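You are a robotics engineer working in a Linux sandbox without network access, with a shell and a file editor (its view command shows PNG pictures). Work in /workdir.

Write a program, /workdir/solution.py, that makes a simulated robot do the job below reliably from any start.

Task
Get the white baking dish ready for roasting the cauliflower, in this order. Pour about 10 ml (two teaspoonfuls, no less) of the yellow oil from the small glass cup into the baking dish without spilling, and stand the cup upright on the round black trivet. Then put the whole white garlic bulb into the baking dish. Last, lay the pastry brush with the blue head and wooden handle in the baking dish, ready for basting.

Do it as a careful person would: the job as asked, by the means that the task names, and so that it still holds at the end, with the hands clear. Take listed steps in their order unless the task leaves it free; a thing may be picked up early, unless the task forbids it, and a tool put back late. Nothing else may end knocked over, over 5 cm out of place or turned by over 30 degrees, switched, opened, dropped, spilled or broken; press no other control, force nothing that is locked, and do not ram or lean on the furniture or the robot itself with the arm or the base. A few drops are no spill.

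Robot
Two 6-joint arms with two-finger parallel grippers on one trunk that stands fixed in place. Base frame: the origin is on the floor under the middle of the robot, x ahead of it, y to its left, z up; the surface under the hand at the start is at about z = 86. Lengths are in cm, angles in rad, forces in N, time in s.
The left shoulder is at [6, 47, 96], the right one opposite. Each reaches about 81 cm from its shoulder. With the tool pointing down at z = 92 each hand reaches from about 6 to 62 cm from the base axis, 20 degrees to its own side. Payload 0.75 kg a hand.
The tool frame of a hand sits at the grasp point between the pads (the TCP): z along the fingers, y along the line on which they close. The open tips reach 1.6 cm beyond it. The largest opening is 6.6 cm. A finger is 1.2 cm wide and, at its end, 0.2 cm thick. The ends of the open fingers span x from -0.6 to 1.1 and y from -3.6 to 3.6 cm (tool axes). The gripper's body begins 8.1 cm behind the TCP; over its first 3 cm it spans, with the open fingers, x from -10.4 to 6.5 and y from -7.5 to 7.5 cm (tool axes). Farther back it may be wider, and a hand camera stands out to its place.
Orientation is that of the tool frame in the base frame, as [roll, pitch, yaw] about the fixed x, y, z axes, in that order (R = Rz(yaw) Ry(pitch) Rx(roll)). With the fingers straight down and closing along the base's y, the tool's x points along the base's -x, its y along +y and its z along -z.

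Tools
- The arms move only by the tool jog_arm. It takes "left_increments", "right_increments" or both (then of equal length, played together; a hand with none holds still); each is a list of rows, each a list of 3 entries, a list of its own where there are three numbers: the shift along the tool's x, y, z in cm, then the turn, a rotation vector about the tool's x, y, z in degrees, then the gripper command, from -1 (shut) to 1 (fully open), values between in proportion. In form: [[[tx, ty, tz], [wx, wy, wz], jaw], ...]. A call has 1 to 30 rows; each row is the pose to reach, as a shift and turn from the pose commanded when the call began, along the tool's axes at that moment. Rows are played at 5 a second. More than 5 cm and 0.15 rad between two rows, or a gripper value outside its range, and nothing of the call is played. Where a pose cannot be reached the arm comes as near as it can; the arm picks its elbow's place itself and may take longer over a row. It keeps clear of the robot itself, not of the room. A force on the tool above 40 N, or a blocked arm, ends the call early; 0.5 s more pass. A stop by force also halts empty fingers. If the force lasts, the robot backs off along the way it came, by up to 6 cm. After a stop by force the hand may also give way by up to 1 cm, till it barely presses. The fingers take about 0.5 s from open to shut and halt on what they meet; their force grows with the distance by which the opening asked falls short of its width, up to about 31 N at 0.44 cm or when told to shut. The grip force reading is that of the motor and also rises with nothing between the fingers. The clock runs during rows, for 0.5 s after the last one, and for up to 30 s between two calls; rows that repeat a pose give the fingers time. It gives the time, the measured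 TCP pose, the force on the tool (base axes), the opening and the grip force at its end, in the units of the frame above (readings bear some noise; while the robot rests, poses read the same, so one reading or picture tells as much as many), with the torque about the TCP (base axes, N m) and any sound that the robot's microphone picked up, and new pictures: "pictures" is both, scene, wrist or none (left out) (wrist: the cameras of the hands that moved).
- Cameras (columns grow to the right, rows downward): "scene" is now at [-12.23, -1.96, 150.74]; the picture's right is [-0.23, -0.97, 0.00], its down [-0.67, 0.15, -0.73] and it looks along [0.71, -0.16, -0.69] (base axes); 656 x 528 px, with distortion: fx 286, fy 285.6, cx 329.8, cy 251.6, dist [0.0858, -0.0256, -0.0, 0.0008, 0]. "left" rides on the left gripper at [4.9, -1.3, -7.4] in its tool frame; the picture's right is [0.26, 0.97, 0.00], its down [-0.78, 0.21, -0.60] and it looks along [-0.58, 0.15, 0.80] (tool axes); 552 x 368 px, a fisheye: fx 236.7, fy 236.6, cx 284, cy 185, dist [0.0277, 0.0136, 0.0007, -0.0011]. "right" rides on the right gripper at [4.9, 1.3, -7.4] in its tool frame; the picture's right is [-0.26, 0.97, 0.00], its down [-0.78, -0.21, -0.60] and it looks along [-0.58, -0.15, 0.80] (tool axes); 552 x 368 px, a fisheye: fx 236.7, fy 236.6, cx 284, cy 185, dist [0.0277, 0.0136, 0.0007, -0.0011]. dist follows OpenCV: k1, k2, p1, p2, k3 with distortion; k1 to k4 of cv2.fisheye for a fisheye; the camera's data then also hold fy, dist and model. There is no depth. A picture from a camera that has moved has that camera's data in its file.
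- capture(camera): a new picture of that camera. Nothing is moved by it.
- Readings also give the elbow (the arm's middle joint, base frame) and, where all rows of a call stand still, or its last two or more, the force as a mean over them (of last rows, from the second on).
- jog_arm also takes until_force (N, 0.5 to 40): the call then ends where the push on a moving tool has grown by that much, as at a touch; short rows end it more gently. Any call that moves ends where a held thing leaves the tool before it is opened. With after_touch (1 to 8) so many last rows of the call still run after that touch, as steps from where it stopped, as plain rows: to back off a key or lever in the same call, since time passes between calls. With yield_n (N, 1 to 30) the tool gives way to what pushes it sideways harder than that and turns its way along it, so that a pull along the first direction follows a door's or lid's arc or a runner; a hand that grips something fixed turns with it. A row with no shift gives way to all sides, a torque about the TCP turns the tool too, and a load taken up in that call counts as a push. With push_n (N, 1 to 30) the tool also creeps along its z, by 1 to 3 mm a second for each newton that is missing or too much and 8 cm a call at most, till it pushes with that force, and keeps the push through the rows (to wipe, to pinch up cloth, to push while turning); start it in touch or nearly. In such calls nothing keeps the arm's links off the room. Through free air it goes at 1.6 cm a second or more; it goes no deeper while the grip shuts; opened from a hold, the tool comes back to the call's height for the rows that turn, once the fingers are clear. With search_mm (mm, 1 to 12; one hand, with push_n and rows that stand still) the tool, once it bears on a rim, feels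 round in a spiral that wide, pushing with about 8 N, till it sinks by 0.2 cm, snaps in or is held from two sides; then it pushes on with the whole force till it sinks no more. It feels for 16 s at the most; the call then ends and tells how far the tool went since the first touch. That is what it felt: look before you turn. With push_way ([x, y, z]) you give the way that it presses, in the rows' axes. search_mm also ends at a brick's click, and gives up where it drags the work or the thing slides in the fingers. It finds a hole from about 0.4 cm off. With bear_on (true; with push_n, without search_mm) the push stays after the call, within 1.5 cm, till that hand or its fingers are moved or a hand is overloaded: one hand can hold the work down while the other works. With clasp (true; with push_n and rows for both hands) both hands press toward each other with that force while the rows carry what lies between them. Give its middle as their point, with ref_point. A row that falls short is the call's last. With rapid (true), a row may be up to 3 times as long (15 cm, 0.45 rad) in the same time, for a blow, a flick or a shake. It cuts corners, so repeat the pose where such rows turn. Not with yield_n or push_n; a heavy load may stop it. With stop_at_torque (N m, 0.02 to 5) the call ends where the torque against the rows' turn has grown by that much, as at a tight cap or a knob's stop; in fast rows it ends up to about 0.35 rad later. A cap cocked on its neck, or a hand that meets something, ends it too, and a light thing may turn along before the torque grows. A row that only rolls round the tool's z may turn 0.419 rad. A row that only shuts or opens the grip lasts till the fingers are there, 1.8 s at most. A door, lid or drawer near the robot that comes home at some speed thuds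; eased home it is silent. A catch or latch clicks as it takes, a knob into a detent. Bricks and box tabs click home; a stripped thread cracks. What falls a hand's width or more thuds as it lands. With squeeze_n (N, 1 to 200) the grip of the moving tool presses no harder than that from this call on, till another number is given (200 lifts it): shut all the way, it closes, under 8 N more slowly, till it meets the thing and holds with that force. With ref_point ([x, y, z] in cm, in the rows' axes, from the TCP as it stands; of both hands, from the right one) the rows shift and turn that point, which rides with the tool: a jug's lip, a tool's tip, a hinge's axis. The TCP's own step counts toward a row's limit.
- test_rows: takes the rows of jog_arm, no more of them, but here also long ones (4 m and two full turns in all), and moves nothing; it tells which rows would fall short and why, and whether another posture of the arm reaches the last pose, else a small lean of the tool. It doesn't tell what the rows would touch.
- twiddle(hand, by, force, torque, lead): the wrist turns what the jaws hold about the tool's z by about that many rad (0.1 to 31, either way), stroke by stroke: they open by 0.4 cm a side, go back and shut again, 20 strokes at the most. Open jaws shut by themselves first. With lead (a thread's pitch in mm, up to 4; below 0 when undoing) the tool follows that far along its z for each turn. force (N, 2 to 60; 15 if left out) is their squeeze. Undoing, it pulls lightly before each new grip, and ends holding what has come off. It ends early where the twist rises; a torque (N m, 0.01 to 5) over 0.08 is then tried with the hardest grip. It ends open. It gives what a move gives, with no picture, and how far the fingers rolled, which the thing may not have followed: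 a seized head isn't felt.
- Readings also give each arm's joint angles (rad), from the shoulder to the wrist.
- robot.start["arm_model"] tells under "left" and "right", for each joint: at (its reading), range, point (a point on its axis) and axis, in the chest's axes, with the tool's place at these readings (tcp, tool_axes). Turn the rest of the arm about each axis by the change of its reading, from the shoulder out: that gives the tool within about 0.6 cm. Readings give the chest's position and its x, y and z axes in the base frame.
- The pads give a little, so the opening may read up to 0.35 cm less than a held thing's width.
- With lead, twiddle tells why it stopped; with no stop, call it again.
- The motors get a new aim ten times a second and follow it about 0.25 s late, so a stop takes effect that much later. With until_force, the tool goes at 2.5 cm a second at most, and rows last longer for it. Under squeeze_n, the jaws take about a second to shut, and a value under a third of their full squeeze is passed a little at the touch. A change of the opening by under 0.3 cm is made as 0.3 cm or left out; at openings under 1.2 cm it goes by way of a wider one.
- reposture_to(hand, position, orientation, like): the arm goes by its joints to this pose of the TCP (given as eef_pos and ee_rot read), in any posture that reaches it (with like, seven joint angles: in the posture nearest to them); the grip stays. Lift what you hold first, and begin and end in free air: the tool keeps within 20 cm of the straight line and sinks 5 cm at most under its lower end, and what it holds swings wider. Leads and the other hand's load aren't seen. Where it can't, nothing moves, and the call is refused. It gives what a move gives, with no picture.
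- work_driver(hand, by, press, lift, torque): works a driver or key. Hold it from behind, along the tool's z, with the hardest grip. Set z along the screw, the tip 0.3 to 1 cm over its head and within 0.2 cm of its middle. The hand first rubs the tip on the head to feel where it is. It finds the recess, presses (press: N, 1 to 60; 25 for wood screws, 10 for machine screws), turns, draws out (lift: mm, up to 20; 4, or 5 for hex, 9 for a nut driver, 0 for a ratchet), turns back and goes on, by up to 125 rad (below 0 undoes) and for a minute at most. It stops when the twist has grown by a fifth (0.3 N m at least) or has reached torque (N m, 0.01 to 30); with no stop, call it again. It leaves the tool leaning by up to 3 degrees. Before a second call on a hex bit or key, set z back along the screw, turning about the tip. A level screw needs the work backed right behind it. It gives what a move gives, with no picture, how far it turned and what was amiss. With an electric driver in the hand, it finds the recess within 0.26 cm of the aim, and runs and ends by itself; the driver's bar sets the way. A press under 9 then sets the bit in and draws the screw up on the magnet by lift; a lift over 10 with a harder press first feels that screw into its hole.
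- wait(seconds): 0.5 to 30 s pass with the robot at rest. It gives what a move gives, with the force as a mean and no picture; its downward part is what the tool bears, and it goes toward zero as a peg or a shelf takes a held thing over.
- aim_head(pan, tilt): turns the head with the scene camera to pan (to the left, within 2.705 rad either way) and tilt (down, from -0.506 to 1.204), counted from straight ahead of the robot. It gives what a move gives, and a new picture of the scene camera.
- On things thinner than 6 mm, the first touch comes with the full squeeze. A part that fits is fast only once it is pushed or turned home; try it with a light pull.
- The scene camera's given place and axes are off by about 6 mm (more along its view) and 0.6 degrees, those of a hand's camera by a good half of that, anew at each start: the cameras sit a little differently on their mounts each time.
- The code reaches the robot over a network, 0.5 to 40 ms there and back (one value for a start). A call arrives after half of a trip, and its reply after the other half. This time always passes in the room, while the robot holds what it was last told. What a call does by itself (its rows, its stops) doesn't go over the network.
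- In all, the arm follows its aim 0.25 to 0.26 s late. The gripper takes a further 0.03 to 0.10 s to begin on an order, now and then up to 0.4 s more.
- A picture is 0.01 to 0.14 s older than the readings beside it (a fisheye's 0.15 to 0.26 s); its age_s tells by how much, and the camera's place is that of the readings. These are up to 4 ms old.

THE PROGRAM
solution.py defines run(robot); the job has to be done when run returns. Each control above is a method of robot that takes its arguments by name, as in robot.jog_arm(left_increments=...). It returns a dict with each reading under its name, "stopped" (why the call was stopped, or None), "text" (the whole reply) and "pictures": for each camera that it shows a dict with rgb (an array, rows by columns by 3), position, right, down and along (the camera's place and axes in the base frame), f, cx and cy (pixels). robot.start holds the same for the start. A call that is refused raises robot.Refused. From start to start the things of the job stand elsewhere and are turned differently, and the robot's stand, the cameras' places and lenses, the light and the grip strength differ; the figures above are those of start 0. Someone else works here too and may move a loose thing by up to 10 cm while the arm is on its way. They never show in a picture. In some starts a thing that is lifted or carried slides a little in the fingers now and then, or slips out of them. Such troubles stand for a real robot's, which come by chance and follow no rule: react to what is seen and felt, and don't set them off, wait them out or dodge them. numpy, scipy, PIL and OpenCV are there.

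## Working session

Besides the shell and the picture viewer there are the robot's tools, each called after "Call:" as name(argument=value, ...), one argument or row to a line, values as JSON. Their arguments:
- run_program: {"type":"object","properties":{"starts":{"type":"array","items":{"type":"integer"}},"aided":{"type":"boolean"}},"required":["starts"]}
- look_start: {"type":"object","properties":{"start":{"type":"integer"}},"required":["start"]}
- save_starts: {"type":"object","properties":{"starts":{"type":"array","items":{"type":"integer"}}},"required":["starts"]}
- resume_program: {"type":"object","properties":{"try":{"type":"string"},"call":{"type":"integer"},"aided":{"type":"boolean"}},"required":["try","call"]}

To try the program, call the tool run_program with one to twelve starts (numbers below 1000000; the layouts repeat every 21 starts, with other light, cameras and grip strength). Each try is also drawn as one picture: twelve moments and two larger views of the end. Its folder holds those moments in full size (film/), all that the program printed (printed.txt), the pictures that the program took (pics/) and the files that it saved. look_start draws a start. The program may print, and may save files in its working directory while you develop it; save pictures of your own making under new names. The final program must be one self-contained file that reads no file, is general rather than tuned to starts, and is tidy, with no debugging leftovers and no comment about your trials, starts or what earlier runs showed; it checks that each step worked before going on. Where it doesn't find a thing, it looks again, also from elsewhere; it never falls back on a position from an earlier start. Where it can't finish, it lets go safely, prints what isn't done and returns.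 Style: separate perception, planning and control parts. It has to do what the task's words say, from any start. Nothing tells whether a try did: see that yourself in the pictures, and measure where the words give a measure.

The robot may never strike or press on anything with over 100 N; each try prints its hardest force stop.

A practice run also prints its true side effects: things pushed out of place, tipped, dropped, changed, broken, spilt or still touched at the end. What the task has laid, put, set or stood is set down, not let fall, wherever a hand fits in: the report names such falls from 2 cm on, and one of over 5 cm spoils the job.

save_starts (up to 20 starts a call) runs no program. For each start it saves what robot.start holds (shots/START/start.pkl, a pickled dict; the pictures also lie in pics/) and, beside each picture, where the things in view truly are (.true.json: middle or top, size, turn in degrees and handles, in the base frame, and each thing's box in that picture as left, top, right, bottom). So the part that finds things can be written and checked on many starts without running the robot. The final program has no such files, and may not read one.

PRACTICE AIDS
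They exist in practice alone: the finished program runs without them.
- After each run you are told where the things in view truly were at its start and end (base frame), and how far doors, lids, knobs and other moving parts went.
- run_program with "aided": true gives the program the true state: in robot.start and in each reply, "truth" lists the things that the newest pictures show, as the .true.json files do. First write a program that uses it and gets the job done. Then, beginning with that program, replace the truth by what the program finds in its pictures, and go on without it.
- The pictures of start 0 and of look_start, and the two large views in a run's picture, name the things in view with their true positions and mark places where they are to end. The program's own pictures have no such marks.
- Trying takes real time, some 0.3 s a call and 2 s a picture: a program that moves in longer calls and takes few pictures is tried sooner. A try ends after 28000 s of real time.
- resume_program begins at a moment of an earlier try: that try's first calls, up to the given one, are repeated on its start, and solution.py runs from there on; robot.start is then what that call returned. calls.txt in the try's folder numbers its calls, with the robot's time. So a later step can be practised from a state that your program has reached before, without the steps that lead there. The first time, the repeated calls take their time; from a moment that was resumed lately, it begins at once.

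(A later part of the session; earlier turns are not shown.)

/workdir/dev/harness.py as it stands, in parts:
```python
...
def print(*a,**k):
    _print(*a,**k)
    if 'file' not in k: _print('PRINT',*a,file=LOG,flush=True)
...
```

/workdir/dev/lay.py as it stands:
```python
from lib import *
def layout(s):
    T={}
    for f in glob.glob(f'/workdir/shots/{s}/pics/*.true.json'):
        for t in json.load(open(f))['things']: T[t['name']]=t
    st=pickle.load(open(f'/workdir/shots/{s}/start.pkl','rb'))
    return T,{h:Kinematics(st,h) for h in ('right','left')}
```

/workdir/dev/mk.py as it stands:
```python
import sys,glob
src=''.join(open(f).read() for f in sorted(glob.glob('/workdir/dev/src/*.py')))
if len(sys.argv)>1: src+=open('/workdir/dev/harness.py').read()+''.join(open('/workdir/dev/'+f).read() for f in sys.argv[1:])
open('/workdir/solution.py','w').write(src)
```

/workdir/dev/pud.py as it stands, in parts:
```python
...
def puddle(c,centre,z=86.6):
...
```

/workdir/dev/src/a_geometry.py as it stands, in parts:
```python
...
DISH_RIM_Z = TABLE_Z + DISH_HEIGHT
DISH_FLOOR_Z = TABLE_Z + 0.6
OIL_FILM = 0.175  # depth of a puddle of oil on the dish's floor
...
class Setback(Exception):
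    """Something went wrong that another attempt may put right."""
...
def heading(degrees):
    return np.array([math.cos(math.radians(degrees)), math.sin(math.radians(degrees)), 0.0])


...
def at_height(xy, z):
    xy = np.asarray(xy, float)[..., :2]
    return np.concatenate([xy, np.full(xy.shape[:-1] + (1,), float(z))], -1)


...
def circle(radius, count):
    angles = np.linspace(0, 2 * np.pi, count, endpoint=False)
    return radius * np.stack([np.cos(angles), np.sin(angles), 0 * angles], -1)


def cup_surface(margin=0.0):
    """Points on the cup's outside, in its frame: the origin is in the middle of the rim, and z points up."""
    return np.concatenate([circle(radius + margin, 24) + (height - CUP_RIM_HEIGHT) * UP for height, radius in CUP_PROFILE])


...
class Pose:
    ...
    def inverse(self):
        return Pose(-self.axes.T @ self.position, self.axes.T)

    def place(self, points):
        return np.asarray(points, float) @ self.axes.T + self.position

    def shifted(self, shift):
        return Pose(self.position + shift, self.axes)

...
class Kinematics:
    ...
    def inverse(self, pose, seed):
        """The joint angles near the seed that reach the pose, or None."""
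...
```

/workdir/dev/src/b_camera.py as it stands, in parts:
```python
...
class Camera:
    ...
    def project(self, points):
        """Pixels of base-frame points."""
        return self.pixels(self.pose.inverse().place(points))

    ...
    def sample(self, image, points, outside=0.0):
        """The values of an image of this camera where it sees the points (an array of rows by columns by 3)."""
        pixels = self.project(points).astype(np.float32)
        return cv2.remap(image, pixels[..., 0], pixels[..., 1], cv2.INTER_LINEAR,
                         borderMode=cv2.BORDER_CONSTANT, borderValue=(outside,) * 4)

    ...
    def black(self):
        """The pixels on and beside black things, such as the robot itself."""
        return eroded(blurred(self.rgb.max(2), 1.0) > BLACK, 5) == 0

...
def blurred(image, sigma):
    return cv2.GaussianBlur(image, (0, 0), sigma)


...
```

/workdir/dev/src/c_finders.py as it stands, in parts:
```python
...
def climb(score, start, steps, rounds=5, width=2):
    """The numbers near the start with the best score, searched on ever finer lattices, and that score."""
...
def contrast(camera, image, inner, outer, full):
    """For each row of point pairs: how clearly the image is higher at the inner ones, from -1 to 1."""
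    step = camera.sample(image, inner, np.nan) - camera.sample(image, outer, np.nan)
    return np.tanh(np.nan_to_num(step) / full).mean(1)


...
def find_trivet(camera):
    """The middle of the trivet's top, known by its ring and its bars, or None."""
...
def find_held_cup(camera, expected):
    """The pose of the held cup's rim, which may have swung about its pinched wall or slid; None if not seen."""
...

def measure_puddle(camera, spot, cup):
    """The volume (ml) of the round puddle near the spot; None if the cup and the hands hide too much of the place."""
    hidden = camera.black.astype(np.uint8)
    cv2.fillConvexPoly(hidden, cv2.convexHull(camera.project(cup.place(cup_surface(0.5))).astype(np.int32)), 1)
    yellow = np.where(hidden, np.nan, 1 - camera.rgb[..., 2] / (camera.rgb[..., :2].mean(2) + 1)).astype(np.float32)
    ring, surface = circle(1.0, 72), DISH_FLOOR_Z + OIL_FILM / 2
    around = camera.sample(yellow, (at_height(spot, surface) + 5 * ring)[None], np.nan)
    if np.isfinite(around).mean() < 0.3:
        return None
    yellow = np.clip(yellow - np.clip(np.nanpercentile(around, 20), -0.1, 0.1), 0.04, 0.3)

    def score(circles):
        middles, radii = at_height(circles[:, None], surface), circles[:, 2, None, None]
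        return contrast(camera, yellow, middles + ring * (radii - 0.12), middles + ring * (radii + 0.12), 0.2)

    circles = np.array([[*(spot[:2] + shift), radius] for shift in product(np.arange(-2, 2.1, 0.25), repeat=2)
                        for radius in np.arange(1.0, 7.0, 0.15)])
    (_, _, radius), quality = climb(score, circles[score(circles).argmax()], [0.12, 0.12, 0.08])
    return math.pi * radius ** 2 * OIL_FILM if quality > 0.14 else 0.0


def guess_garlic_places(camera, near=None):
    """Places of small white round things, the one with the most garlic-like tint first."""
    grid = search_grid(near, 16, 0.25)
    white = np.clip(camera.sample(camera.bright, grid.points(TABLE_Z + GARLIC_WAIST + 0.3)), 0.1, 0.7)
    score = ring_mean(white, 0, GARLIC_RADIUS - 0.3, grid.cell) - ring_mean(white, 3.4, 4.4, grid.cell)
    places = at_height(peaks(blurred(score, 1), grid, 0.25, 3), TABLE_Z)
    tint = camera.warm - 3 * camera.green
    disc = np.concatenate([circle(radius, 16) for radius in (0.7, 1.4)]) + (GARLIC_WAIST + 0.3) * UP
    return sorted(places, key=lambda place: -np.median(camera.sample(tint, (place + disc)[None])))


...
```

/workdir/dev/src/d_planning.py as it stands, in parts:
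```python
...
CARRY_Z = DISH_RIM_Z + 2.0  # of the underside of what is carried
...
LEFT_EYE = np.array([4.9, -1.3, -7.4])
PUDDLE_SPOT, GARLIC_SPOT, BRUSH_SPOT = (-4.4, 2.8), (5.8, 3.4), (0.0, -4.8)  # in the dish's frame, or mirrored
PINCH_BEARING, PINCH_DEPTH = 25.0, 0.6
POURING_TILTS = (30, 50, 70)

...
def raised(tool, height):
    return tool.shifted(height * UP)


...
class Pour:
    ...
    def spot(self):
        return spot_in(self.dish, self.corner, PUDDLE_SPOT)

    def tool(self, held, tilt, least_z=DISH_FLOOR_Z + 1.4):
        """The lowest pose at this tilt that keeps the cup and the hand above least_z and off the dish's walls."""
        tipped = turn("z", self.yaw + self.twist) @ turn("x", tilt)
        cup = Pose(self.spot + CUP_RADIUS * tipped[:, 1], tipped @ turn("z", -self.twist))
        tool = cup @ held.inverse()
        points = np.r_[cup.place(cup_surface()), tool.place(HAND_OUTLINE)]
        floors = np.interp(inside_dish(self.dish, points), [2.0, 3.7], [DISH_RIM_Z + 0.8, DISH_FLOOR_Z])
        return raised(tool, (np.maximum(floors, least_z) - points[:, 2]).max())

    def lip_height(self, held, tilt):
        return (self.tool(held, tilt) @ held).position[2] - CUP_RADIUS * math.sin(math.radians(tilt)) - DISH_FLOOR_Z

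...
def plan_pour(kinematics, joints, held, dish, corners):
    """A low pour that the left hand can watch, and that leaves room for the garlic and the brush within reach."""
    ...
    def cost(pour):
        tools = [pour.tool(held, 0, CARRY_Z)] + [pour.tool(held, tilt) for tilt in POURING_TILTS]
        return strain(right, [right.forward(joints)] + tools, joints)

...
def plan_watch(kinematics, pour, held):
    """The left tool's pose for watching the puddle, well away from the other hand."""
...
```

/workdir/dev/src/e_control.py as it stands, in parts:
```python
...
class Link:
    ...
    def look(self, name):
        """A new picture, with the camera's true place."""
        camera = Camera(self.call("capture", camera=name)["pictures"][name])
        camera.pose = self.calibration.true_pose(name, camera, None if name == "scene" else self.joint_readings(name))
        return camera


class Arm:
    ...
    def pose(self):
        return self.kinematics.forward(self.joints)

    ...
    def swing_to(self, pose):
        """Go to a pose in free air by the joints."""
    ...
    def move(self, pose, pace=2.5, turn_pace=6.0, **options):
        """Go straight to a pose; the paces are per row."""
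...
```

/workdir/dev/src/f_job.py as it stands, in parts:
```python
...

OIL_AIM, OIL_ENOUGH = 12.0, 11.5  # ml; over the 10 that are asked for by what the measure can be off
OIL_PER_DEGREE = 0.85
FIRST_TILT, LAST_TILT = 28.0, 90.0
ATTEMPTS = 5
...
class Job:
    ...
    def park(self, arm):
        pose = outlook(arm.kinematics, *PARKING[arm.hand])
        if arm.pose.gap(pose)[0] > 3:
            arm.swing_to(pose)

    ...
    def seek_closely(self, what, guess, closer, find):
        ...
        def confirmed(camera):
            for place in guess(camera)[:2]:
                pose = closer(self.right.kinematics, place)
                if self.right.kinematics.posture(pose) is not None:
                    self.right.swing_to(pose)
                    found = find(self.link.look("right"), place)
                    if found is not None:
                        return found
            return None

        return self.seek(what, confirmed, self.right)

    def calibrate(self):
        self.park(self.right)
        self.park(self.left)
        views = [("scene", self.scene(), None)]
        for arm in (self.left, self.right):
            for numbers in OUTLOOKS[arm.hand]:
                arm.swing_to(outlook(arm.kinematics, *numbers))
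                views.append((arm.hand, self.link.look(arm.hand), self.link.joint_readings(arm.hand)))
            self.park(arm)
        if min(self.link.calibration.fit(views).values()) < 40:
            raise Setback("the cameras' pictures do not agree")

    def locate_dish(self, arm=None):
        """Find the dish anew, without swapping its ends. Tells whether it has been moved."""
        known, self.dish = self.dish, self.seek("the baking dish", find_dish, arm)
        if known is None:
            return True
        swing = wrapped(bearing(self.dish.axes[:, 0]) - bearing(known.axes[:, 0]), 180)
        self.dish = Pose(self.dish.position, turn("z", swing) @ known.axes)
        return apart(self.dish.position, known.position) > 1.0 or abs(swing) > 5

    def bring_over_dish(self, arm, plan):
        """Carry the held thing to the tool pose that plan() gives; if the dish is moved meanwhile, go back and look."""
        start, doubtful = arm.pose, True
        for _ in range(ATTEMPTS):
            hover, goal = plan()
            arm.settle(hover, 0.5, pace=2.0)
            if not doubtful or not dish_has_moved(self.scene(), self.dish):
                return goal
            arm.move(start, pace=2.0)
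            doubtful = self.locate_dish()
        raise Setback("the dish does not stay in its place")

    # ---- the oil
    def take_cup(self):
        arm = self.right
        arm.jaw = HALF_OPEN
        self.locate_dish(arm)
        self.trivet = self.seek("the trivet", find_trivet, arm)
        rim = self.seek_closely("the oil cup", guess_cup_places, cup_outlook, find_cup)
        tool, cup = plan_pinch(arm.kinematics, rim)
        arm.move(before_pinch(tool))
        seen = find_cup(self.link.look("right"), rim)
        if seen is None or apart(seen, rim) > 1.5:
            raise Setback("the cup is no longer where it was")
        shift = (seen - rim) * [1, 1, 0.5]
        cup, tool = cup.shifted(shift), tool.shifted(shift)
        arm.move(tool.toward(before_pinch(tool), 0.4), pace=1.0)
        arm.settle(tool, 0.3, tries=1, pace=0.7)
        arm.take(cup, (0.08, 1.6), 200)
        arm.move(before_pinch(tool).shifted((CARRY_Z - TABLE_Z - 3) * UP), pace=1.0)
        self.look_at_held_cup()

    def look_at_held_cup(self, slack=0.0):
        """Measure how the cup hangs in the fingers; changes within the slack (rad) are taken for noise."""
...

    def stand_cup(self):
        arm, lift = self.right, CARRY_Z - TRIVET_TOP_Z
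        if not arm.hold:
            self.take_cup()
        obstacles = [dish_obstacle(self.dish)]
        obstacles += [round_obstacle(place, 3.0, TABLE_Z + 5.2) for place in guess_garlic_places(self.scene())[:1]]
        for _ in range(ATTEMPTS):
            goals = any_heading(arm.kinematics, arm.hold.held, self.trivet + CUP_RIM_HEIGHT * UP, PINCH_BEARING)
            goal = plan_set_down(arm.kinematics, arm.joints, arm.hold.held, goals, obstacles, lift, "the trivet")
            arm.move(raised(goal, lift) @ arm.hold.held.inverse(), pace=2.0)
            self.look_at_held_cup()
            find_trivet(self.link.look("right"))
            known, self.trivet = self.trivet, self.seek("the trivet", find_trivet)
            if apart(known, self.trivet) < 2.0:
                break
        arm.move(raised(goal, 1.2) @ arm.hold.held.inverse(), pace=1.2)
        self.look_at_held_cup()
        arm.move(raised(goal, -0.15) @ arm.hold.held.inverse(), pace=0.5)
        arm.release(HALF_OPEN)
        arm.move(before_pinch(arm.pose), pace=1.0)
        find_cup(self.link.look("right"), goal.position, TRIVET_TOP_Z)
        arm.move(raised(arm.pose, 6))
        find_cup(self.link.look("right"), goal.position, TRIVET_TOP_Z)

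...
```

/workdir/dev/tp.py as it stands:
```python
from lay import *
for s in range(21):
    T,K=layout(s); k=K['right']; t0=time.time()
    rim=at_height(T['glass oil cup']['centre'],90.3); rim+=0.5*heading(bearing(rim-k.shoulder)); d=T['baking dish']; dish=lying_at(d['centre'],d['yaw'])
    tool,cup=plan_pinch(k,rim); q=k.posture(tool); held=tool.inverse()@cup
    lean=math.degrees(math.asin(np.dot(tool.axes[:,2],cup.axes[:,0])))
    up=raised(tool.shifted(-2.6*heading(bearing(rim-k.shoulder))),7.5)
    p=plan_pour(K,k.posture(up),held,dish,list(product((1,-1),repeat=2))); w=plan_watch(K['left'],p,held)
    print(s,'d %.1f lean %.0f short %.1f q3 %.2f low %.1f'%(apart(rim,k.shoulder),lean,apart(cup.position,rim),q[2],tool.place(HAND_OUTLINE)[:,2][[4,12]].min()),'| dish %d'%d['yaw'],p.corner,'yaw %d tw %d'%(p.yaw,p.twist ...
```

View /workdir/dev/v.png

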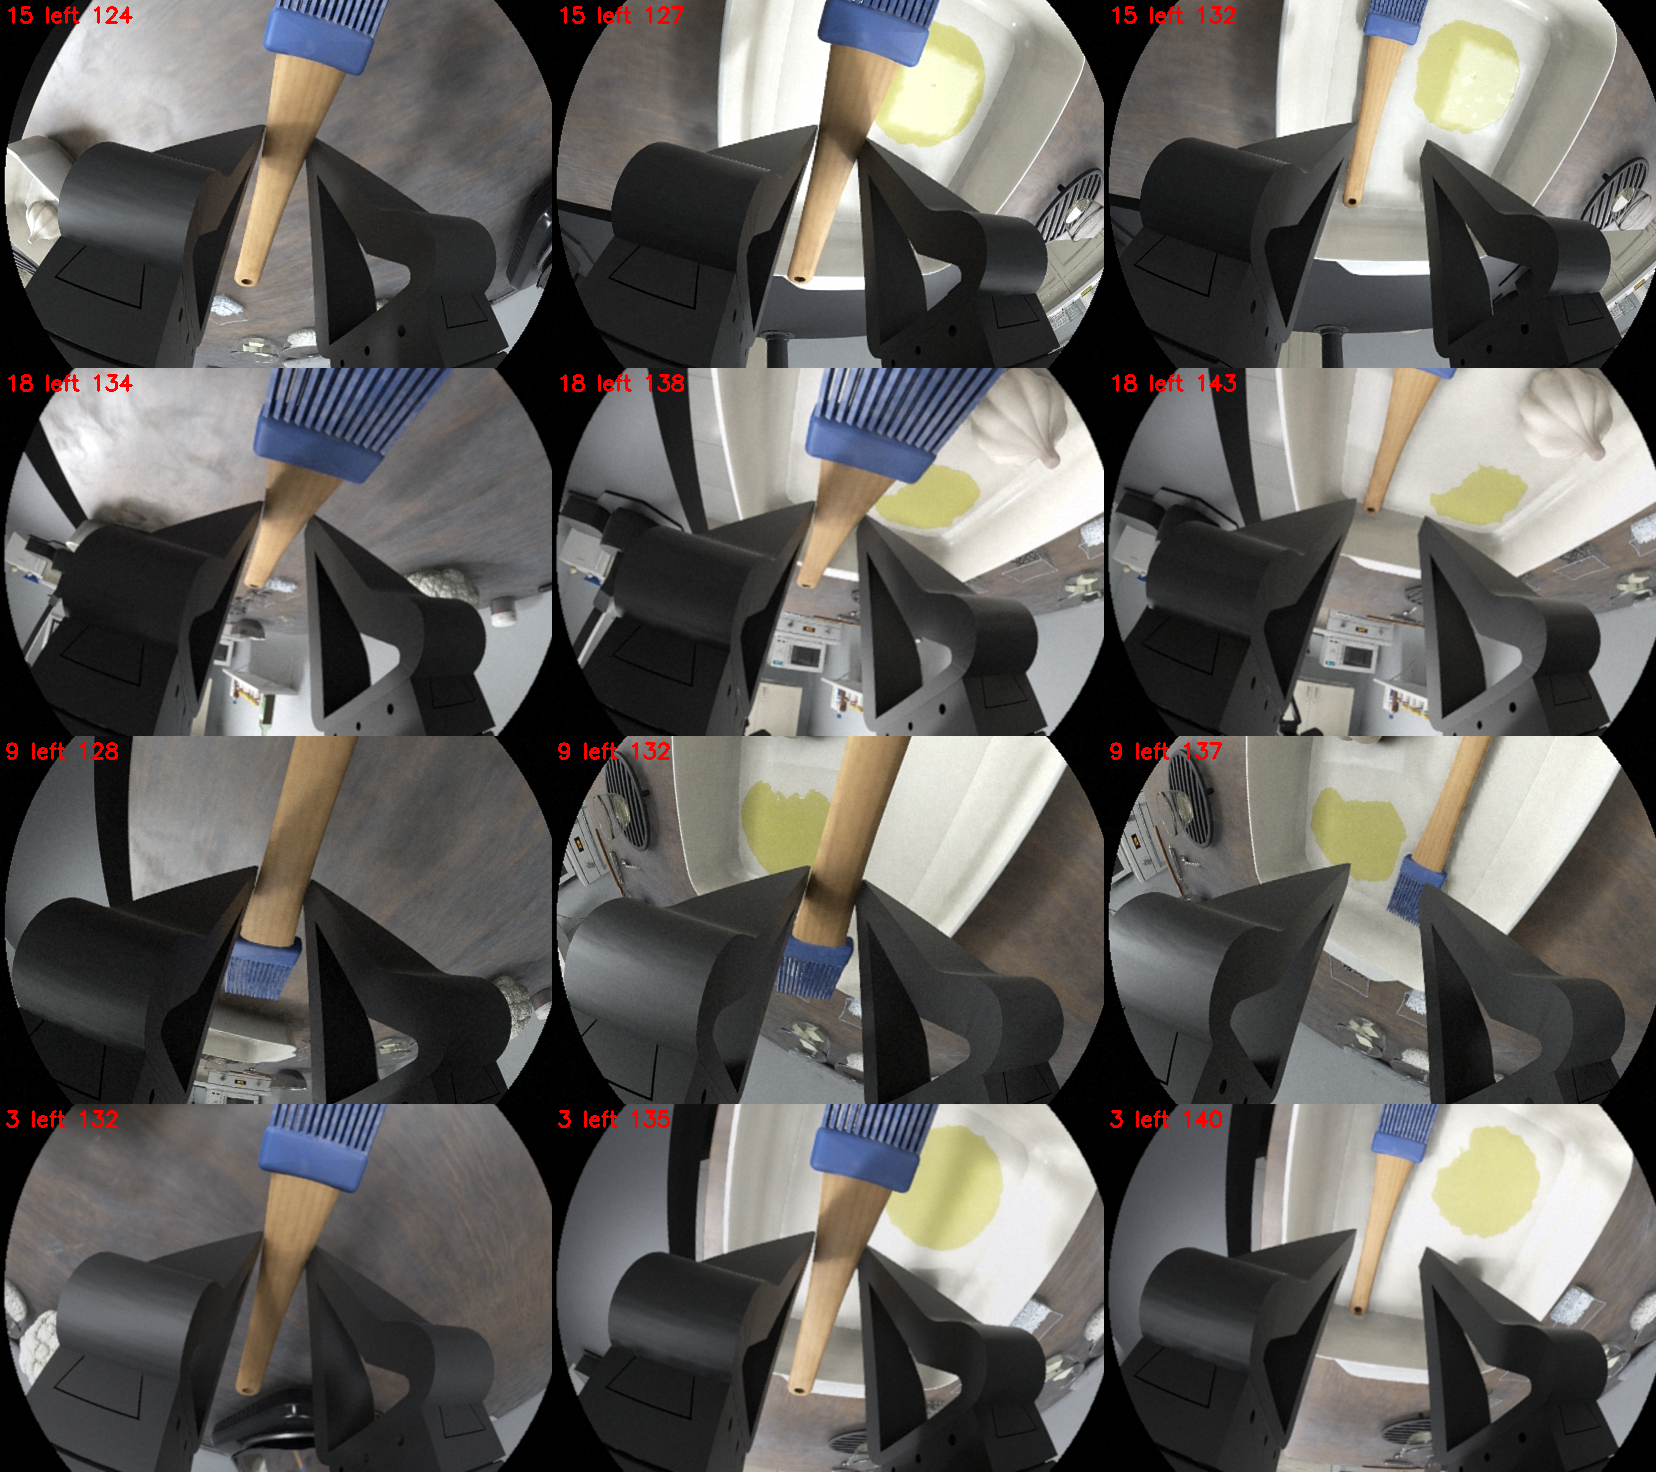

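```bash
cd /workdir/dev && python - <<'E'
import re
p='src/c_finders.py'; s=open(p).read()
a=s.index('def measure_puddle'); b=s.index('def guess_garlic_places')
s=s[:a]+'''def measure_puddle(camera, spot, cup):
    """The volume (ml) of the puddle near the spot; None if the cup and the hands hide too much of the place."""
    hidden = camera.black.astype(np.uint8)
    cv2.fillConvexPoly(hidden, cv2.convexHull(camera.project(cup.place(cup_surface(0.5))).astype(np.int32)), 1)
    yellow = blurred(1 - camera.rgb[..., 2] / (camera.rgb[..., :2].mean(2) + 1), 0.7)
    yellow = np.where(hidden, np.nan, yellow).astype(np.float32)
    ring, surface = circle(1.0, 72), DISH_FLOOR_Z + OIL_FILM / 2
    around = camera.sample(yellow, (at_height(spot, surface) + 5 * ring)[None], np.nan)
    if np.isfinite(around).mean() < 0.3:
        return None
    yellow = np.clip(yellow - np.clip(np.nanpercentile(around, 20), -0.1, 0.1), 0.03, 0.3)

    def score(circles):
        middles, radii = at_height(circles[:, None], surface), circles[:, 2, None, None]
        return contrast(camera, yellow, middles + ring * (radii - 0.3), middles + ring * (radii + 0.3), 0.2)

    circles = np.array([[*(spot[:2] + shift), radius] for shift in product(np.arange(-2, 2.1, 0.25), repeat=2)
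                        for radius in np.arange(1.0, 7.0, 0.2)])
    (*middle, radius), quality = climb(score, circles[score(circles).argmax()], [0.12, 0.12, 0.1])
    radii = np.arange(radius / 2, radius + 1.5, 0.04)
    rays = camera.sample(yellow, at_height(middle, surface) + ring[:, None] * radii[:, None], np.nan)
    steps = np.nan_to_num(rays[:, :-8] - rays[:, 8:])
    edge = radii[4 + steps.argmax(1)][steps.max(1) > 0.08]
    return math.pi * float(np.mean(edge ** 2)) * OIL_FILM if quality > 0.2 and len(edge) > 8 else 0.0


'''+s[b:]
open(p,'w').write(s)

p='src/d_planning.py'; s=open(p).read()
s=s.replace("least_z=DISH_FLOOR_Z + 1.4","least_z=DISH_FLOOR_Z + 1.9")
s=s.replace('''    def lip_height(''','''    def hover(self, held):
        """The pose with the cup upright over the dish, and out of the way of a look at the puddle."""
        return self.tool(held, 0, CARRY_Z).shifted(-6 * heading(self.yaw))

    def lip_height(''')
s=s.replace("[pour.tool(held, 0, CARRY_Z)] + [","[pour.hover(held)] + [")
s=s.replace("(0.0, -4.8)","(0.0, -4.4)").replace("POURING_TILTS = (30, 50, 70)","POURING_TILTS = (25, 50, 70)")
open(p,'w').write(s)

p='src/f_job.py'; s=open(p).read()
a=s.index('        self.look_at_held_cup()\n\n    def look_at_held_cup'); b=s.index('    def stand_cup')
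s=s[:a]+'''        self.link.look("right")

    def look_at_held_cup(self):
        """Measure how the cup hangs in the fingers; it shows best against the white dish."""
        arm = self.right
        rim = find_held_cup(self.link.look("right"), arm.pose @ arm.hold.held)
        if rim is not None:
            arm.hold.held = arm.pose.inverse() @ rim

    def poured(self, pour):
        """The oil in the dish (ml), as the left hand or else the head sees it."""
        for name in ("left", "scene"):
            volume = measure_puddle(self.link.look(name), pour.spot, self.right.pose @ self.right.hold.held)
            if volume is not None:
                return volume
        raise Setback("the oil in the dish cannot be seen")

    def pour_oil(self):
        arm = self.right
        self.take_cup()

        def plan():
            pour = plan_pour(self.link.kinematics, arm.joints, arm.hold.held, self.dish, self.corners)
            return pour.hover(arm.hold.held), pour

        pour = self.bring_over_dish(arm, plan)
        self.corners = [pour.corner]
        self.look_at_held_cup()
        self.left.swing_to(plan_watch(self.left.kinematics, pour, arm.hold.held))
        tilt, volume = FIRST_TILT, self.poured(pour)
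        while volume < OIL_LEAST:
            if tilt >= LAST_TILT:
                raise Setback(f"the cup gave only {volume:.0f} ml")
            tilt = self.tip_cup(pour, tilt, volume)
            volume = self.poured(pour)
            self.look_at_held_cup()
        print(f"Poured about {volume:.1f} ml.")
        self.park(self.left)

    def tip_cup(self, pour, tilt, volume):
        """Lower the cup into the dish, tip it on from this tilt till the puddle is large enough, and raise it again."""
        arm, held = self.right, self.right.hold.held
        arm.move(pour.tool(held, FIRST_TILT - 8, DISH_RIM_Z + 0.8), turn_pace=4.0)
        arm.move(pour.tool(held, FIRST_TILT), pace=1.0)
        while volume < OIL_ENOUGH and tilt < LAST_TILT:
            tilt += np.clip((OIL_AIM - volume) / OIL_PER_DEGREE, 1.0, 3.0)
            arm.move(pour.tool(held, tilt), turn_pace=2.0, hold=12)
            volume = max(volume, self.poured(pour))
        arm.move(pour.tool(held, FIRST_TILT), turn_pace=4.0)
        arm.move(pour.tool(held, FIRST_TILT - 8, DISH_RIM_Z + 0.8), pace=1.0)
        arm.move(pour.hover(held), turn_pace=4.0)
        return tilt

'''+s[b:]
s=s.replace("OIL_AIM, OIL_ENOUGH = 12.0, 11.5 ","OIL_AIM, OIL_ENOUGH, OIL_LEAST = 12.2, 11.7, 10.7 ")
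s=s.replace("FIRST_TILT, LAST_TILT = 28.0","FIRST_TILT, LAST_TILT = 25.0")
s=s.replace('''            self.look_at_held_cup()
            find_trivet(self.link.look("right"))
''','')
s=s.replace('''pace=1.2)
        self.look_at_held_cup()
        arm.move(raised(goal, -0.15)''','''pace=1.2)
        arm.move(raised(goal, -0.15)''')
open(p,'w').write(s)
E
python mk.py x_none.py && python tp.py | cut -c1-150 | head -30
```

```text
0 d 74.6 lean 50 short 0.6 q3 0.71 low 89.4 | dish -171 (1, 1) yaw 86 tw 20 lip [4.62 3.75 3.1  2.51 1.87] q [ 1.31  0.85  1.35 -0.79] hid 0.12 eye [ 
1 d 72.4 lean 46 short 0.6 q3 0.87 low 90.1 | dish -90 (1, 1) yaw 82 tw 0 lip [4.62 3.76 3.1  2.52 1.88] q [ 1.44  1.14  1.14 -0.94] hid 0.33 eye [-1.
2 d 72.3 lean 44 short 0.6 q3 0.83 low 90.5 | dish -101 (1, 1) yaw 89 tw 0 lip [4.62 3.76 3.1  2.52 3.38] q [ 1.33  1.09  1.21 -0.88] hid 0.33 eye [-7
3 d 71.3 lean 42 short 0.0 q3 0.84 low 90.8 | dish -86 (1, 1) yaw 70 tw 0 lip [4.62 3.76 3.1  2.52 1.88] q [ 1.3   1.09  0.95 -0.68] hid 0.33 eye [ 1.
4 d 74.4 lean 50 short 0.6 q3 0.75 low 89.4 | dish -174 (1, 1) yaw 32 tw 20 lip [4.62 3.75 3.1  2.51 1.87] q [1.12 0.39 0.57 0.49] hid 0.33 eye [ 1.54
5 d 71.7 lean 44 short 0.0 q3 0.84 low 90.5 | dish 113 (1, -1) yaw 99 tw 0 lip [4.62 3.76 3.1  2.52 3.89] q [ 1.26  0.98  1.53 -1.05] hid 0.21 eye [-1
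6 d 75.5 lean 50 short 1.3 q3 0.66 low 89.4 | dish 0 (-1, -1) yaw 87 tw 20 lip [4.62 3.75 3.1  2.51 1.87] q [ 1.33  0.85  1.34 -0.79] hid 0.12 eye [ 4
7 d 67.5 lean 28 short 0.0 q3 0.84 low 93.2 | dish 1 (-1, -1) yaw 66 tw 20 lip [4.62 3.75 3.1  2.51 1.87] q [ 1.41  0.67  1.46 -0.54] hid 0.21 eye [ 0
8 d 71.3 lean 42 short 0.0 q3 0.84 low 90.8 | dish 174 (1, 1) yaw 82 tw 40 lip [5.15 3.75 3.1  2.51 1.87] q [ 1.39  0.47  1.52 -0.7 ] hid 0.12 eye [ 0
9 d 75.7 lean 50 short 1.3 q3 0.63 low 89.4 | dish 173 (1, 1) yaw 93 tw 20 lip [4.62 3.75 3.1  2.51 1.87] q [ 1.6   0.77  1.5  -1.09] hid 0.17 eye [ 0
10 d 67.4 lean 28 short 0.0 q3 0.86 low 93.2 | dish -2 (-1, -1) yaw 76 tw 0 lip [4.62 3.76 3.1  2.52 3.19] q [ 1.1   0.88  1.32 -0.56] hid 0.25 eye [ 
11 d 72.7 lean 46 short 0.6 q3 0.84 low 90.1 | dish -89 (-1, 1) yaw 59 tw 0 lip [4.62 3.76 3.1  2.62 3.99] q [ 1.16  1.09  0.71 -0.51] hid 0.33 eye [ 
12 d 68.7 lean 32 short 0.0 q3 0.84 low 92.6 | dish 87 (-1, -1) yaw 64 tw 0 lip [4.62 3.76 3.1  2.52 1.88] q [ 1.09  0.92  1.17 -0.51] hid 0.42 eye [-
13 d 73.6 lean 50 short 0.6 q3 0.83 low 89.4 | dish -90 (1, 1) yaw 85 tw 0 lip [4.62 3.76 3.1  2.52 1.88] q [ 1.28  1.18  1.11 -0.9 ] hid 0.29 eye [ 1
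14 d 76.1 lean 52 short 1.3 q3 0.63 low 89.1 | dish -90 (1, 1) yaw 92 tw 0 lip [4.62 3.76 3.1  2.52 1.88] q [ 1.14  1.13  1.37 -0.98] hid 0.29 eye [-2
15 d 66.8 lean 26 short 0.0 q3 0.85 low 93.6 | dish -179 (1, 1) yaw 68 tw 0 lip [4.62 3.76 3.1  2.52 3.12] q [ 1.35  0.88  1.3  -0.65] hid 0.25 eye [ 
16 d 69.9 lean 36 short 0.0 q3 0.84 low 91.9 | dish -83 (1, 1) yaw 73 tw 0 lip [4.62 3.76 3.1  2.52 1.88] q [ 0.97  0.94  1.13 -0.48] hid 0.38 eye [ 1
17 d 68.9 lean 34 short 0.0 q3 0.88 low 92.2 | dish -107 (1, 1) yaw 72 tw 0 lip [4.62 3.76 3.1  2.52 2.62] q [ 1.12  0.95  1.16 -0.55] hid 0.42 eye [-
18 d 77.1 lean 54 short 1.4 q3 0.50 low 88.7 | dish 99 (1, -1) yaw 78 tw 60 lip [4.62 3.76 3.1  2.52 1.88] q [ 1.46  0.33  1.34 -0.72] hid 0.08 eye [-
19 d 65.6 lean 24 short 0.0 q3 0.90 low 93.9 | dish 1 (-1, -1) yaw 92 tw 0 lip [4.62 3.76 3.1  2.52 3.05] q [ 1.21  0.71  1.74 -0.97] hid 0.21 eye [-0
20 d 69.1 lean 34 short 0.0 q3 0.86 low 92.2 | dish -167 (1, 1) yaw 73 tw 0 lip [4.62 3.76 3.1  2.52 3.43] q [ 1.2   0.96  1.2  -0.63] hid 0.25 eye [ 
```

Call:
run_program(
  starts=[1,2,4,5,6,7,8,10,11,12,13,16],
  aided=true,
)

```text
start 1: the program ran to its end; ended at 240 s after 135 calls; force stops 0; side effects: none; picture: runs/027_start1/film.png
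truly, at the start (base frame, cm): glass oil cup middle [75.5, -28.5, 88.2], turned 64.0 degrees; baking dish middle [38.0, -6.0, 88.7], turned -90.0 degrees; trivet middle [54.5, -41.7, 86.9], turned 79.0 degrees; garlic bulb middle [38.2, -35.6, 88.6], turned -128.0 degrees; pastry brush middle [40.0, 20.0, 86.6], turned -10.0 degrees; hot plate dial middle [59.4, 50.5, 89.2], turned to -0.0 degrees (shut 0.0, open -240.0); steel pot middle [73.5, 53.5, 99.9], turned -90.0 degrees; seasoning dish middle [58.2, -26.8, 87.2], turned -91.0 degrees; pepper dish middle [58.8, -14.8, 87.2], turned -90.0 degrees; hot plate middle [73.4, 53.5, 89.7], turned -90.0 degrees; salt dish middle [59.0, -4.0, 87.2], turned -91.0 degrees
truly, at the end (base frame, cm): glass oil cup middle [54.8, -41.7, 90.0], turned 75.0 degrees; baking dish middle [38.0, -6.0, 88.7], turned -90.0 degrees; trivet middle [54.5, -41.7, 86.9], turned 79.0 degrees; garlic bulb middle [41.2, -11.8, 89.2], turned -104.0 degrees; pastry brush middle [33.4, -5.9, 87.2], turned -89.0 degrees; hot plate dial middle [59.4, 50.5, 89.2], turned to -0.0 degrees (shut 0.0, open -240.0); teaspoon middle [57.5, -63.0, 86.7], turned -86.0 degrees; steel pot middle [73.5, 53.5, 99.9], turned -90.0 degrees
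truly, parts that move: hot plate dial turns from 0 (shut) to -240 (open) degrees: -0 at the start, -0 to -0 on the way, -0 at the end
Poured about 13.6 ml.
Done.

start 2: the program ran to its end; ended at 397 s after 219 calls; force stops 0; side effects: none; picture: runs/027_start2/film.png
truly, at the start (base frame, cm): glass oil cup middle [73.3, -22.0, 88.2], turned -168.0 degrees; baking dish middle [33.3, -1.5, 88.7], turned -101.0 degrees; trivet middle [39.5, -45.3, 86.9], turned -45.0 degrees; garlic bulb middle [37.6, -23.1, 88.6], turned -83.0 degrees; pastry brush middle [39.5, 22.9, 86.6], turned -163.0 degrees; hot plate dial middle [59.4, 55.5, 89.2], turned to -0.0 degrees (shut 0.0, open -240.0); seasoning dish middle [58.2, -21.8, 87.2], turned -91.0 degrees; steel pot middle [73.5, 58.5, 99.9], turned -90.0 degrees; pepper dish middle [58.8, -9.8, 87.2], turned -90.0 degrees; hot plate middle [73.4, 58.5, 89.7], turned -90.0 degrees
truly, at the end (base frame, cm): glass oil cup middle [74.5, -22.1, 88.2], turned 169.0 degrees; baking dish middle [33.3, -1.5, 88.7], turned -101.0 degrees; trivet middle [39.5, -45.3, 86.9], turned -45.0 degrees; garlic bulb middle [37.6, -23.1, 88.6], turned -83.0 degrees; pastry brush middle [39.5, 22.9, 86.6], turned -163.0 degrees; hot plate dial middle [59.4, 55.5, 89.2], turned to -0.0 degrees (shut 0.0, open -240.0); teaspoon middle [57.5, -58.0, 86.7], turned -86.0 degrees; steel pot middle [73.5, 58.5, 99.9], turned -90.0 degrees; whisk middle [68.0, -71.5, 88.3], turned 2.0 degrees
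truly, parts that move: hot plate dial turns from 0 (shut) to -240 (open) degrees: -0 at the start, -0 to -0 on the way, -0 at the end
Poured about 11.7 ml.
Setback: the trivet is nowhere to be seen.
Setback: the trivet is nowhere to be seen.
Setback: the trivet is nowhere to be seen.
Setback: the trivet is nowhere to be seen.
Setback: the trivet is nowhere to be seen.
Not done: stand the cup on the trivet; put the garlic into the dish; lay the brush in the dish.

start 4: the program ran to its end; ended at 326 s after 182 calls; force stops 0; side effects: none; picture: runs/027_start4/film.png
truly, at the start (base frame, cm): glass oil cup middle [74.1, -18.3, 88.2], turned 172.0 degrees; baking dish middle [35.5, 10.4, 88.7], turned -174.0 degrees; trivet middle [36.5, -36.1, 86.9], turned 33.0 degrees; garlic bulb middle [35.8, -16.8, 88.6], turned -123.0 degrees; pastry brush middle [47.6, 36.7, 86.6], turned 139.0 degrees; salt dish middle [59.0, 6.0, 87.2], turned -91.0 degrees; teaspoon middle [57.5, -53.0, 86.7], turned -86.0 degrees; pepper dish middle [58.8, -4.8, 87.2], turned -90.0 degrees
truly, at the end (base frame, cm): glass oil cup middle [36.5, -35.5, 90.0], turned -131.0 degrees; baking dish middle [35.5, 10.4, 88.7], turned -174.0 degrees; trivet middle [36.5, -36.1, 86.9], turned 33.0 degrees; garlic bulb middle [30.2, 6.3, 89.2], turned -103.0 degrees; pastry brush middle [35.3, 14.5, 87.2], turned 7.0 degrees; teaspoon middle [57.5, -53.0, 86.7], turned -86.0 degrees; hot plate dial middle [59.4, 60.5, 89.2], turned to -0.0 degrees (shut 0.0, open -240.0); whisk middle [68.0, -66.5, 88.3], turned 2.0 degrees; steel pot middle [73.5, 63.5, 99.9], turned -90.0 degrees
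truly, parts that move: hot plate dial turns from 0 (shut) to -240 (open) degrees: -0 at the start, -0 to -0 on the way, -0 at the end
Poured about 12.5 ml.
Setback: the trivet is nowhere to be seen.
Done.

start 5: the program ran to its end; ended at 264 s after 151 calls; force stops 0; side effects: none; picture: runs/027_start5/film.png
truly, at the start (base frame, cm): glass oil cup middle [74.3, -26.7, 88.2], turned -59.0 degrees; baking dish middle [37.1, -2.6, 88.7], turned 113.0 degrees; trivet middle [52.2, -40.7, 86.9], turned 179.0 degrees; garlic bulb middle [38.7, -27.6, 88.6], turned 3.0 degrees; pastry brush middle [43.2, 28.6, 86.6], turned 128.0 degrees; seasoning dish middle [58.2, -26.8, 87.2], turned -91.0 degrees; pepper dish middle [58.8, -14.8, 87.2], turned -90.0 degrees; salt dish middle [59.0, -4.0, 87.2], turned -91.0 degrees
truly, at the end (base frame, cm): glass oil cup middle [52.3, -40.7, 90.0], turned -78.0 degrees; baking dish middle [37.1, -2.6, 88.7], turned 113.0 degrees; trivet middle [52.2, -40.7, 86.9], turned 179.0 degrees; garlic bulb middle [38.4, 4.4, 89.2], turned 31.0 degrees; pastry brush middle [33.2, -4.3, 87.2], turned 111.0 degrees; hot plate dial middle [59.4, 50.5, 89.2], turned to -0.0 degrees (shut 0.0, open -240.0); teaspoon middle [57.5, -63.0, 86.7], turned -86.0 degrees; steel pot middle [73.5, 53.5, 99.9], turned -90.0 degrees
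truly, parts that move: hot plate dial turns from 0 (shut) to -240 (open) degrees: -0 at the start, -0 to -0 on the way, -0 at the end
Poured about 12.4 ml.
Setback: the left hand lost what it held.
Done.

start 6: the program ran to its end; ended at 234 s after 132 calls; force stops 0; side effects: none; picture: runs/027_start6/film.png
truly, at the start (base frame, cm): glass oil cup middle [77.2, -23.5, 88.2], turned 100.0 degrees; baking dish middle [35.4, -1.2, 88.7], turned 0.0 degrees; trivet middle [32.6, -44.8, 86.9], turned 13.0 degrees; garlic bulb middle [32.0, -21.3, 88.6], turned -163.0 degrees; pastry brush middle [30.7, 30.9, 86.6], turned 6.0 degrees; hot plate dial middle [59.4, 55.5, 89.2], turned to -0.0 degrees (shut 0.0, open -240.0); seasoning dish middle [58.2, -21.8, 87.2], turned -91.0 degrees; steel pot middle [73.5, 58.5, 99.9], turned -90.0 degrees; pepper dish middle [58.8, -9.8, 87.2], turned -90.0 degrees; hot plate middle [73.4, 58.5, 89.7], turned -90.0 degrees
truly, at the end (base frame, cm): glass oil cup middle [32.5, -44.3, 90.0], turned 160.0 degrees; baking dish middle [35.4, -1.2, 88.7], turned 0.0 degrees; trivet middle [32.6, -44.8, 86.9], turned 13.0 degrees; garlic bulb middle [29.5, -5.0, 89.2], turned -147.0 degrees; pastry brush middle [35.0, 3.2, 87.2], turned 0.0 degrees; hot plate dial middle [59.4, 55.5, 89.2], turned to -0.0 degrees (shut 0.0, open -240.0); teaspoon middle [57.5, -58.0, 86.7], turned -86.0 degrees; steel pot middle [73.5, 58.5, 99.9], turned -90.0 degrees; whisk middle [68.0, -71.5, 88.3], turned 2.0 degrees
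truly, parts that move: hot plate dial turns from 0 (shut) to -240 (open) degrees: -0 at the start, -0 to -0 on the way, -0 at the end
Poured about 12.6 ml.
Done.

start 7: the program ran to its end; ended at 235 s after 137 calls; force stops 0; side effects: none; picture: runs/027_start7/film.png
truly, at the start (base frame, cm): glass oil cup middle [69.8, -26.6, 88.2], turned 34.0 degrees; baking dish middle [35.4, -9.8, 88.7], turned 1.0 degrees; trivet middle [34.8, -50.0, 86.9], turned -5.0 degrees; garlic bulb middle [38.6, -29.1, 88.6], turned 160.0 degrees; pastry brush middle [46.4, 23.7, 86.6], turned 20.0 degrees; hot plate dial middle [59.4, 50.5, 89.2], turned to -0.0 degrees (shut 0.0, open -240.0); seasoning dish middle [58.2, -26.9, 87.2], turned -91.0 degrees; steel pot middle [73.5, 53.5, 99.9], turned -90.0 degrees; teaspoon middle [57.5, -63.0, 86.7], turned -86.0 degrees; hot plate middle [73.4, 53.5, 89.7], turned -90.0 degrees; pepper dish middle [58.8, -14.8, 87.2], turned -90.0 degrees
truly, at the end (base frame, cm): glass oil cup middle [34.7, -50.2, 90.0], turned -33.0 degrees; baking dish middle [35.4, -9.8, 88.7], turned 1.0 degrees; trivet middle [34.8, -50.0, 86.9], turned -5.0 degrees; garlic bulb middle [29.5, -13.2, 89.2], turned -173.0 degrees; pastry brush middle [34.9, -5.4, 87.2], turned 3.0 degrees; hot plate dial middle [59.4, 50.5, 89.2], turned to -0.0 degrees (shut 0.0, open -240.0); teaspoon middle [57.5, -63.0, 86.7], turned -86.0 degrees; steel pot middle [73.5, 53.5, 99.9], turned -90.0 degrees; hot plate middle [73.4, 53.5, 89.7], turned -90.0 degrees
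truly, parts that move: hot plate dial turns from 0 (shut) to -240 (open) degrees: -0 at the start, -0 to -0 on the way, -0 at the end
Poured about 12.2 ml.
Done.

start 8: the program ran to its end; ended at 247 s after 139 calls; force stops 0; side effects: none; picture: runs/027_start8/film.png
truly, at the start (base frame, cm): glass oil cup middle [72.7, -23.3, 88.2], turned -14.0 degrees; baking dish middle [34.9, -8.9, 88.7], turned 174.0 degrees; trivet middle [41.8, -47.2, 86.9], turned -14.0 degrees; garlic bulb middle [33.6, -28.2, 88.6], turned 72.0 degrees; pastry brush middle [43.1, 18.0, 86.6], turned 161.0 degrees; hot plate dial middle [59.4, 50.5, 89.2], turned to -0.0 degrees (shut 0.0, open -240.0); steel pot middle [73.5, 53.5, 99.9], turned -90.0 degrees; seasoning dish middle [58.2, -26.9, 87.2], turned -91.0 degrees; hot plate middle [73.4, 53.5, 89.7], turned -90.0 degrees; pepper dish middle [58.8, -14.8, 87.2], turned -90.0 degrees
truly, at the end (base frame, cm): glass oil cup middle [41.5, -47.4, 90.0], turned 12.0 degrees; baking dish middle [34.9, -8.9, 88.7], turned 174.0 degrees; trivet middle [41.8, -47.2, 86.9], turned -14.0 degrees; garlic bulb middle [29.0, -11.4, 89.2], turned 95.0 degrees; pastry brush middle [35.2, -4.3, 87.2], turned 174.0 degrees; hot plate dial middle [59.4, 50.5, 89.2], turned to -0.0 degrees (shut 0.0, open -240.0); teaspoon middle [57.5, -63.0, 86.7], turned -86.0 degrees; steel pot middle [73.5, 53.5, 99.9], turned -90.0 degrees
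truly, parts that move: hot plate dial turns from 0 (shut) to -240 (open) degrees: -0 at the start, -0 to -0 on the way, -0 at the end
Poured about 13.0 ml.
Done.

start 10: the program ran to its end; ended at 271 s after 154 calls; force stops 0; side effects: none; picture: runs/027_start10/film.png
truly, at the start (base frame, cm): glass oil cup middle [68.8, -24.1, 88.2], turned 179.0 degrees; baking dish middle [34.5, 4.5, 88.7], turned -2.0 degrees; trivet middle [42.1, -39.1, 86.9], turned 171.0 degrees; garlic bulb middle [30.7, -15.1, 88.6], turned -101.0 degrees; pastry brush middle [40.2, 30.0, 86.6], turned 159.0 degrees; salt dish middle [59.0, 1.0, 87.2], turned -91.0 degrees; pepper dish middle [58.8, -9.8, 87.2], turned -90.0 degrees; teaspoon middle [57.5, -58.0, 86.7], turned -86.0 degrees
truly, at the end (base frame, cm): glass oil cup middle [42.0, -39.2, 90.0], turned 178.0 degrees; baking dish middle [34.5, 4.5, 88.7], turned -2.0 degrees; trivet middle [42.1, -39.1, 86.9], turned 171.0 degrees; garlic bulb middle [28.6, 1.3, 89.2], turned -88.0 degrees; pastry brush middle [34.3, 8.5, 87.2], turned 178.0 degrees; hot plate dial middle [59.4, 55.5, 89.2], turned to -0.0 degrees (shut 0.0, open -240.0); teaspoon middle [57.5, -58.0, 86.7], turned -86.0 degrees; steel pot middle [73.5, 58.5, 99.9], turned -90.0 degrees; whisk middle [68.0, -71.5, 88.3], turned 2.0 degrees
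truly, parts that move: hot plate dial turns from 0 (shut) to -240 (open) degrees: -0 at the start, -0 to -0 on the way, -0 at the end
Poured about 12.4 ml.
Setback: the left hand missed its grip.
Done.

start 11: the program ran to its end; ended at 288 s after 152 calls; force stops 0; side effects: none; picture: runs/027_start11/film.png
truly, at the start (base frame, cm): glass oil cup middle [68.4, -10.6, 88.2], turned -23.0 degrees; baking dish middle [40.8, 11.9, 88.7], turned -89.0 degrees; trivet middle [38.9, -30.5, 86.9], turned -87.0 degrees; garlic bulb middle [30.7, -11.4, 88.6], turned 26.0 degrees; pastry brush middle [36.7, 36.1, 86.6], turned 2.0 degrees; salt dish middle [59.0, 11.0, 87.2], turned -91.0 degrees; teaspoon middle [57.5, -48.0, 86.7], turned -86.0 degrees; pepper dish middle [58.8, 0.2, 87.2], turned -90.0 degrees
truly, at the end (base frame, cm): glass oil cup middle [39.4, -31.1, 90.0], turned -72.0 degrees; baking dish middle [40.8, 11.9, 88.7], turned -89.0 degrees; trivet middle [38.9, -30.5, 86.9], turned -87.0 degrees; garlic bulb middle [30.7, -11.4, 88.6], turned 26.0 degrees; pastry brush middle [36.7, 36.1, 86.6], turned 2.0 degrees; teaspoon middle [57.5, -48.0, 86.7], turned -86.0 degrees; hot plate dial middle [59.4, 65.5, 89.2], turned to -0.0 degrees (shut 0.0, open -240.0); whisk middle [68.0, -61.5, 88.3], turned 2.0 degrees
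truly, parts that move: hot plate dial turns from 0 (shut) to -240 (open) degrees: -0 at the start, -0 to -0 on the way, -0 at the end
Poured about 12.4 ml.
Setback: the trivet is nowhere to be seen.
Setback: the garlic is out of reach.
Setback: the garlic is out of reach.
Setback: the garlic is out of reach.
Setback: the garlic is out of reach.
Setback: the garlic is out of reach.
Not done: put the garlic into the dish; lay the brush in the dish.

start 12: the program ran to its end; ended at 283 s after 157 calls; force stops 0; side effects: none; picture: runs/027_start12/film.png
truly, at the start (base frame, cm): glass oil cup middle [73.1, -34.8, 88.2], turned -82.0 degrees; baking dish middle [42.5, -4.7, 88.7], turned 87.0 degrees; trivet middle [36.8, -45.4, 86.9], turned 167.0 degrees; garlic bulb middle [47.5, -28.1, 88.6], turned 145.0 degrees; pastry brush middle [45.6, 24.0, 86.6], turned -102.0 degrees; seasoning dish middle [63.2, -26.9, 87.2], turned -91.0 degrees; pepper dish middle [63.8, -14.8, 87.2], turned -90.0 degrees; salt dish middle [64.0, -4.0, 87.2], turned -91.0 degrees
truly, at the end (base frame, cm): glass oil cup middle [37.2, -45.4, 90.0], turned -124.0 degrees; baking dish middle [42.5, -4.7, 88.7], turned 87.0 degrees; trivet middle [36.8, -45.4, 86.9], turned 167.0 degrees; garlic bulb middle [45.6, -10.6, 89.2], turned 163.0 degrees; pastry brush middle [38.4, -4.4, 87.2], turned 90.0 degrees; hot plate dial middle [64.4, 50.5, 89.2], turned to -0.0 degrees (shut 0.0, open -240.0); teaspoon middle [62.5, -63.0, 86.7], turned -86.0 degrees
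truly, parts that move: hot plate dial turns from 0 (shut) to -240 (open) degrees: -0 at the start, -0 to -0 on the way, -0 at the end
Poured about 13.3 ml.
Setback: the dish is out of reach.
Done.

start 13: the program ran to its end; ended at 253 s after 141 calls; force stops 0; side effects: none; picture: runs/027_start13/film.png
truly, at the start (base frame, cm): glass oil cup middle [74.8, -22.3, 88.2], turned 58.0 degrees; baking dish middle [38.0, -1.0, 88.7], turned -90.0 degrees; trivet middle [38.8, -41.4, 86.9], turned 154.0 degrees; garlic bulb middle [38.0, -24.3, 88.6], turned 14.0 degrees; pastry brush middle [48.7, 21.8, 86.6], turned 166.0 degrees; seasoning dish middle [58.2, -21.8, 87.2], turned -91.0 degrees; salt dish middle [59.0, 1.0, 87.2], turned -91.0 degrees; pepper dish middle [58.8, -9.8, 87.2], turned -90.0 degrees
truly, at the end (base frame, cm): glass oil cup middle [38.7, -39.9, 90.0], turned 104.0 degrees; baking dish middle [38.0, -1.0, 88.7], turned -90.0 degrees; trivet middle [38.8, -41.4, 86.9], turned 154.0 degrees; garlic bulb middle [41.5, -7.3, 89.2], turned 26.0 degrees; pastry brush middle [33.6, -1.0, 87.2], turned 90.0 degrees; hot plate dial middle [59.4, 55.5, 89.2], turned to -0.0 degrees (shut 0.0, open -240.0); teaspoon middle [57.5, -58.0, 86.7], turned -86.0 degrees; steel pot middle [73.5, 58.5, 99.9], turned -90.0 degrees; whisk middle [68.0, -71.5, 88.3], turned 2.0 degrees; hot plate middle [73.4, 58.5, 89.7], turned -90.0 degrees
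truly, parts that move: hot plate dial turns from 0 (shut) to -240 (open) degrees: -0 at the start, -0 to -0 on the way, -0 at the end
Poured about 13.5 ml.
Done.

start 16: the program ran to its end; ended at 369 s after 200 calls; force stops 0; side effects: none; picture: runs/027_start16/film.png
truly, at the start (base frame, cm): glass oil cup middle [69.1, -18.2, 88.2], turned -83.0 degrees; baking dish middle [37.0, 3.0, 88.7], turned -83.0 degrees; trivet middle [31.5, -34.7, 86.9], turned -12.0 degrees; garlic bulb middle [32.3, -18.6, 88.6], turned -110.0 degrees; pastry brush middle [35.1, 34.5, 86.6], turned 74.0 degrees; salt dish middle [59.0, 6.0, 87.2], turned -91.0 degrees; pepper dish middle [58.8, -4.8, 87.2], turned -90.0 degrees; teaspoon middle [57.5, -53.0, 86.7], turned -86.0 degrees
truly, at the end (base frame, cm): glass oil cup middle [31.2, -35.0, 90.0], turned -121.0 degrees; baking dish middle [37.0, 3.0, 88.7], turned -83.0 degrees; trivet middle [31.5, -34.7, 86.9], turned -12.0 degrees; garlic bulb middle [41.1, -2.9, 89.2], turned -105.0 degrees; pastry brush middle [32.2, 2.2, 87.2], turned 96.0 degrees; hot plate dial middle [59.4, 60.5, 89.2], turned to -0.0 degrees (shut 0.0, open -240.0); teaspoon middle [57.5, -53.0, 86.7], turned -86.0 degrees; whisk middle [68.0, -66.5, 88.3], turned 2.0 degrees; steel pot middle [73.5, 63.5, 99.9], turned -90.0 degrees
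truly, parts that move: hot plate dial turns from 0 (shut) to -240 (open) degrees: -0 at the start, -0 to -0 on the way, -0 at the end
Setback: the right arm cannot reach [36.  9. 96.].
Poured about 11.1 ml.
Setback: the garlic is out of reach.
Done.
```

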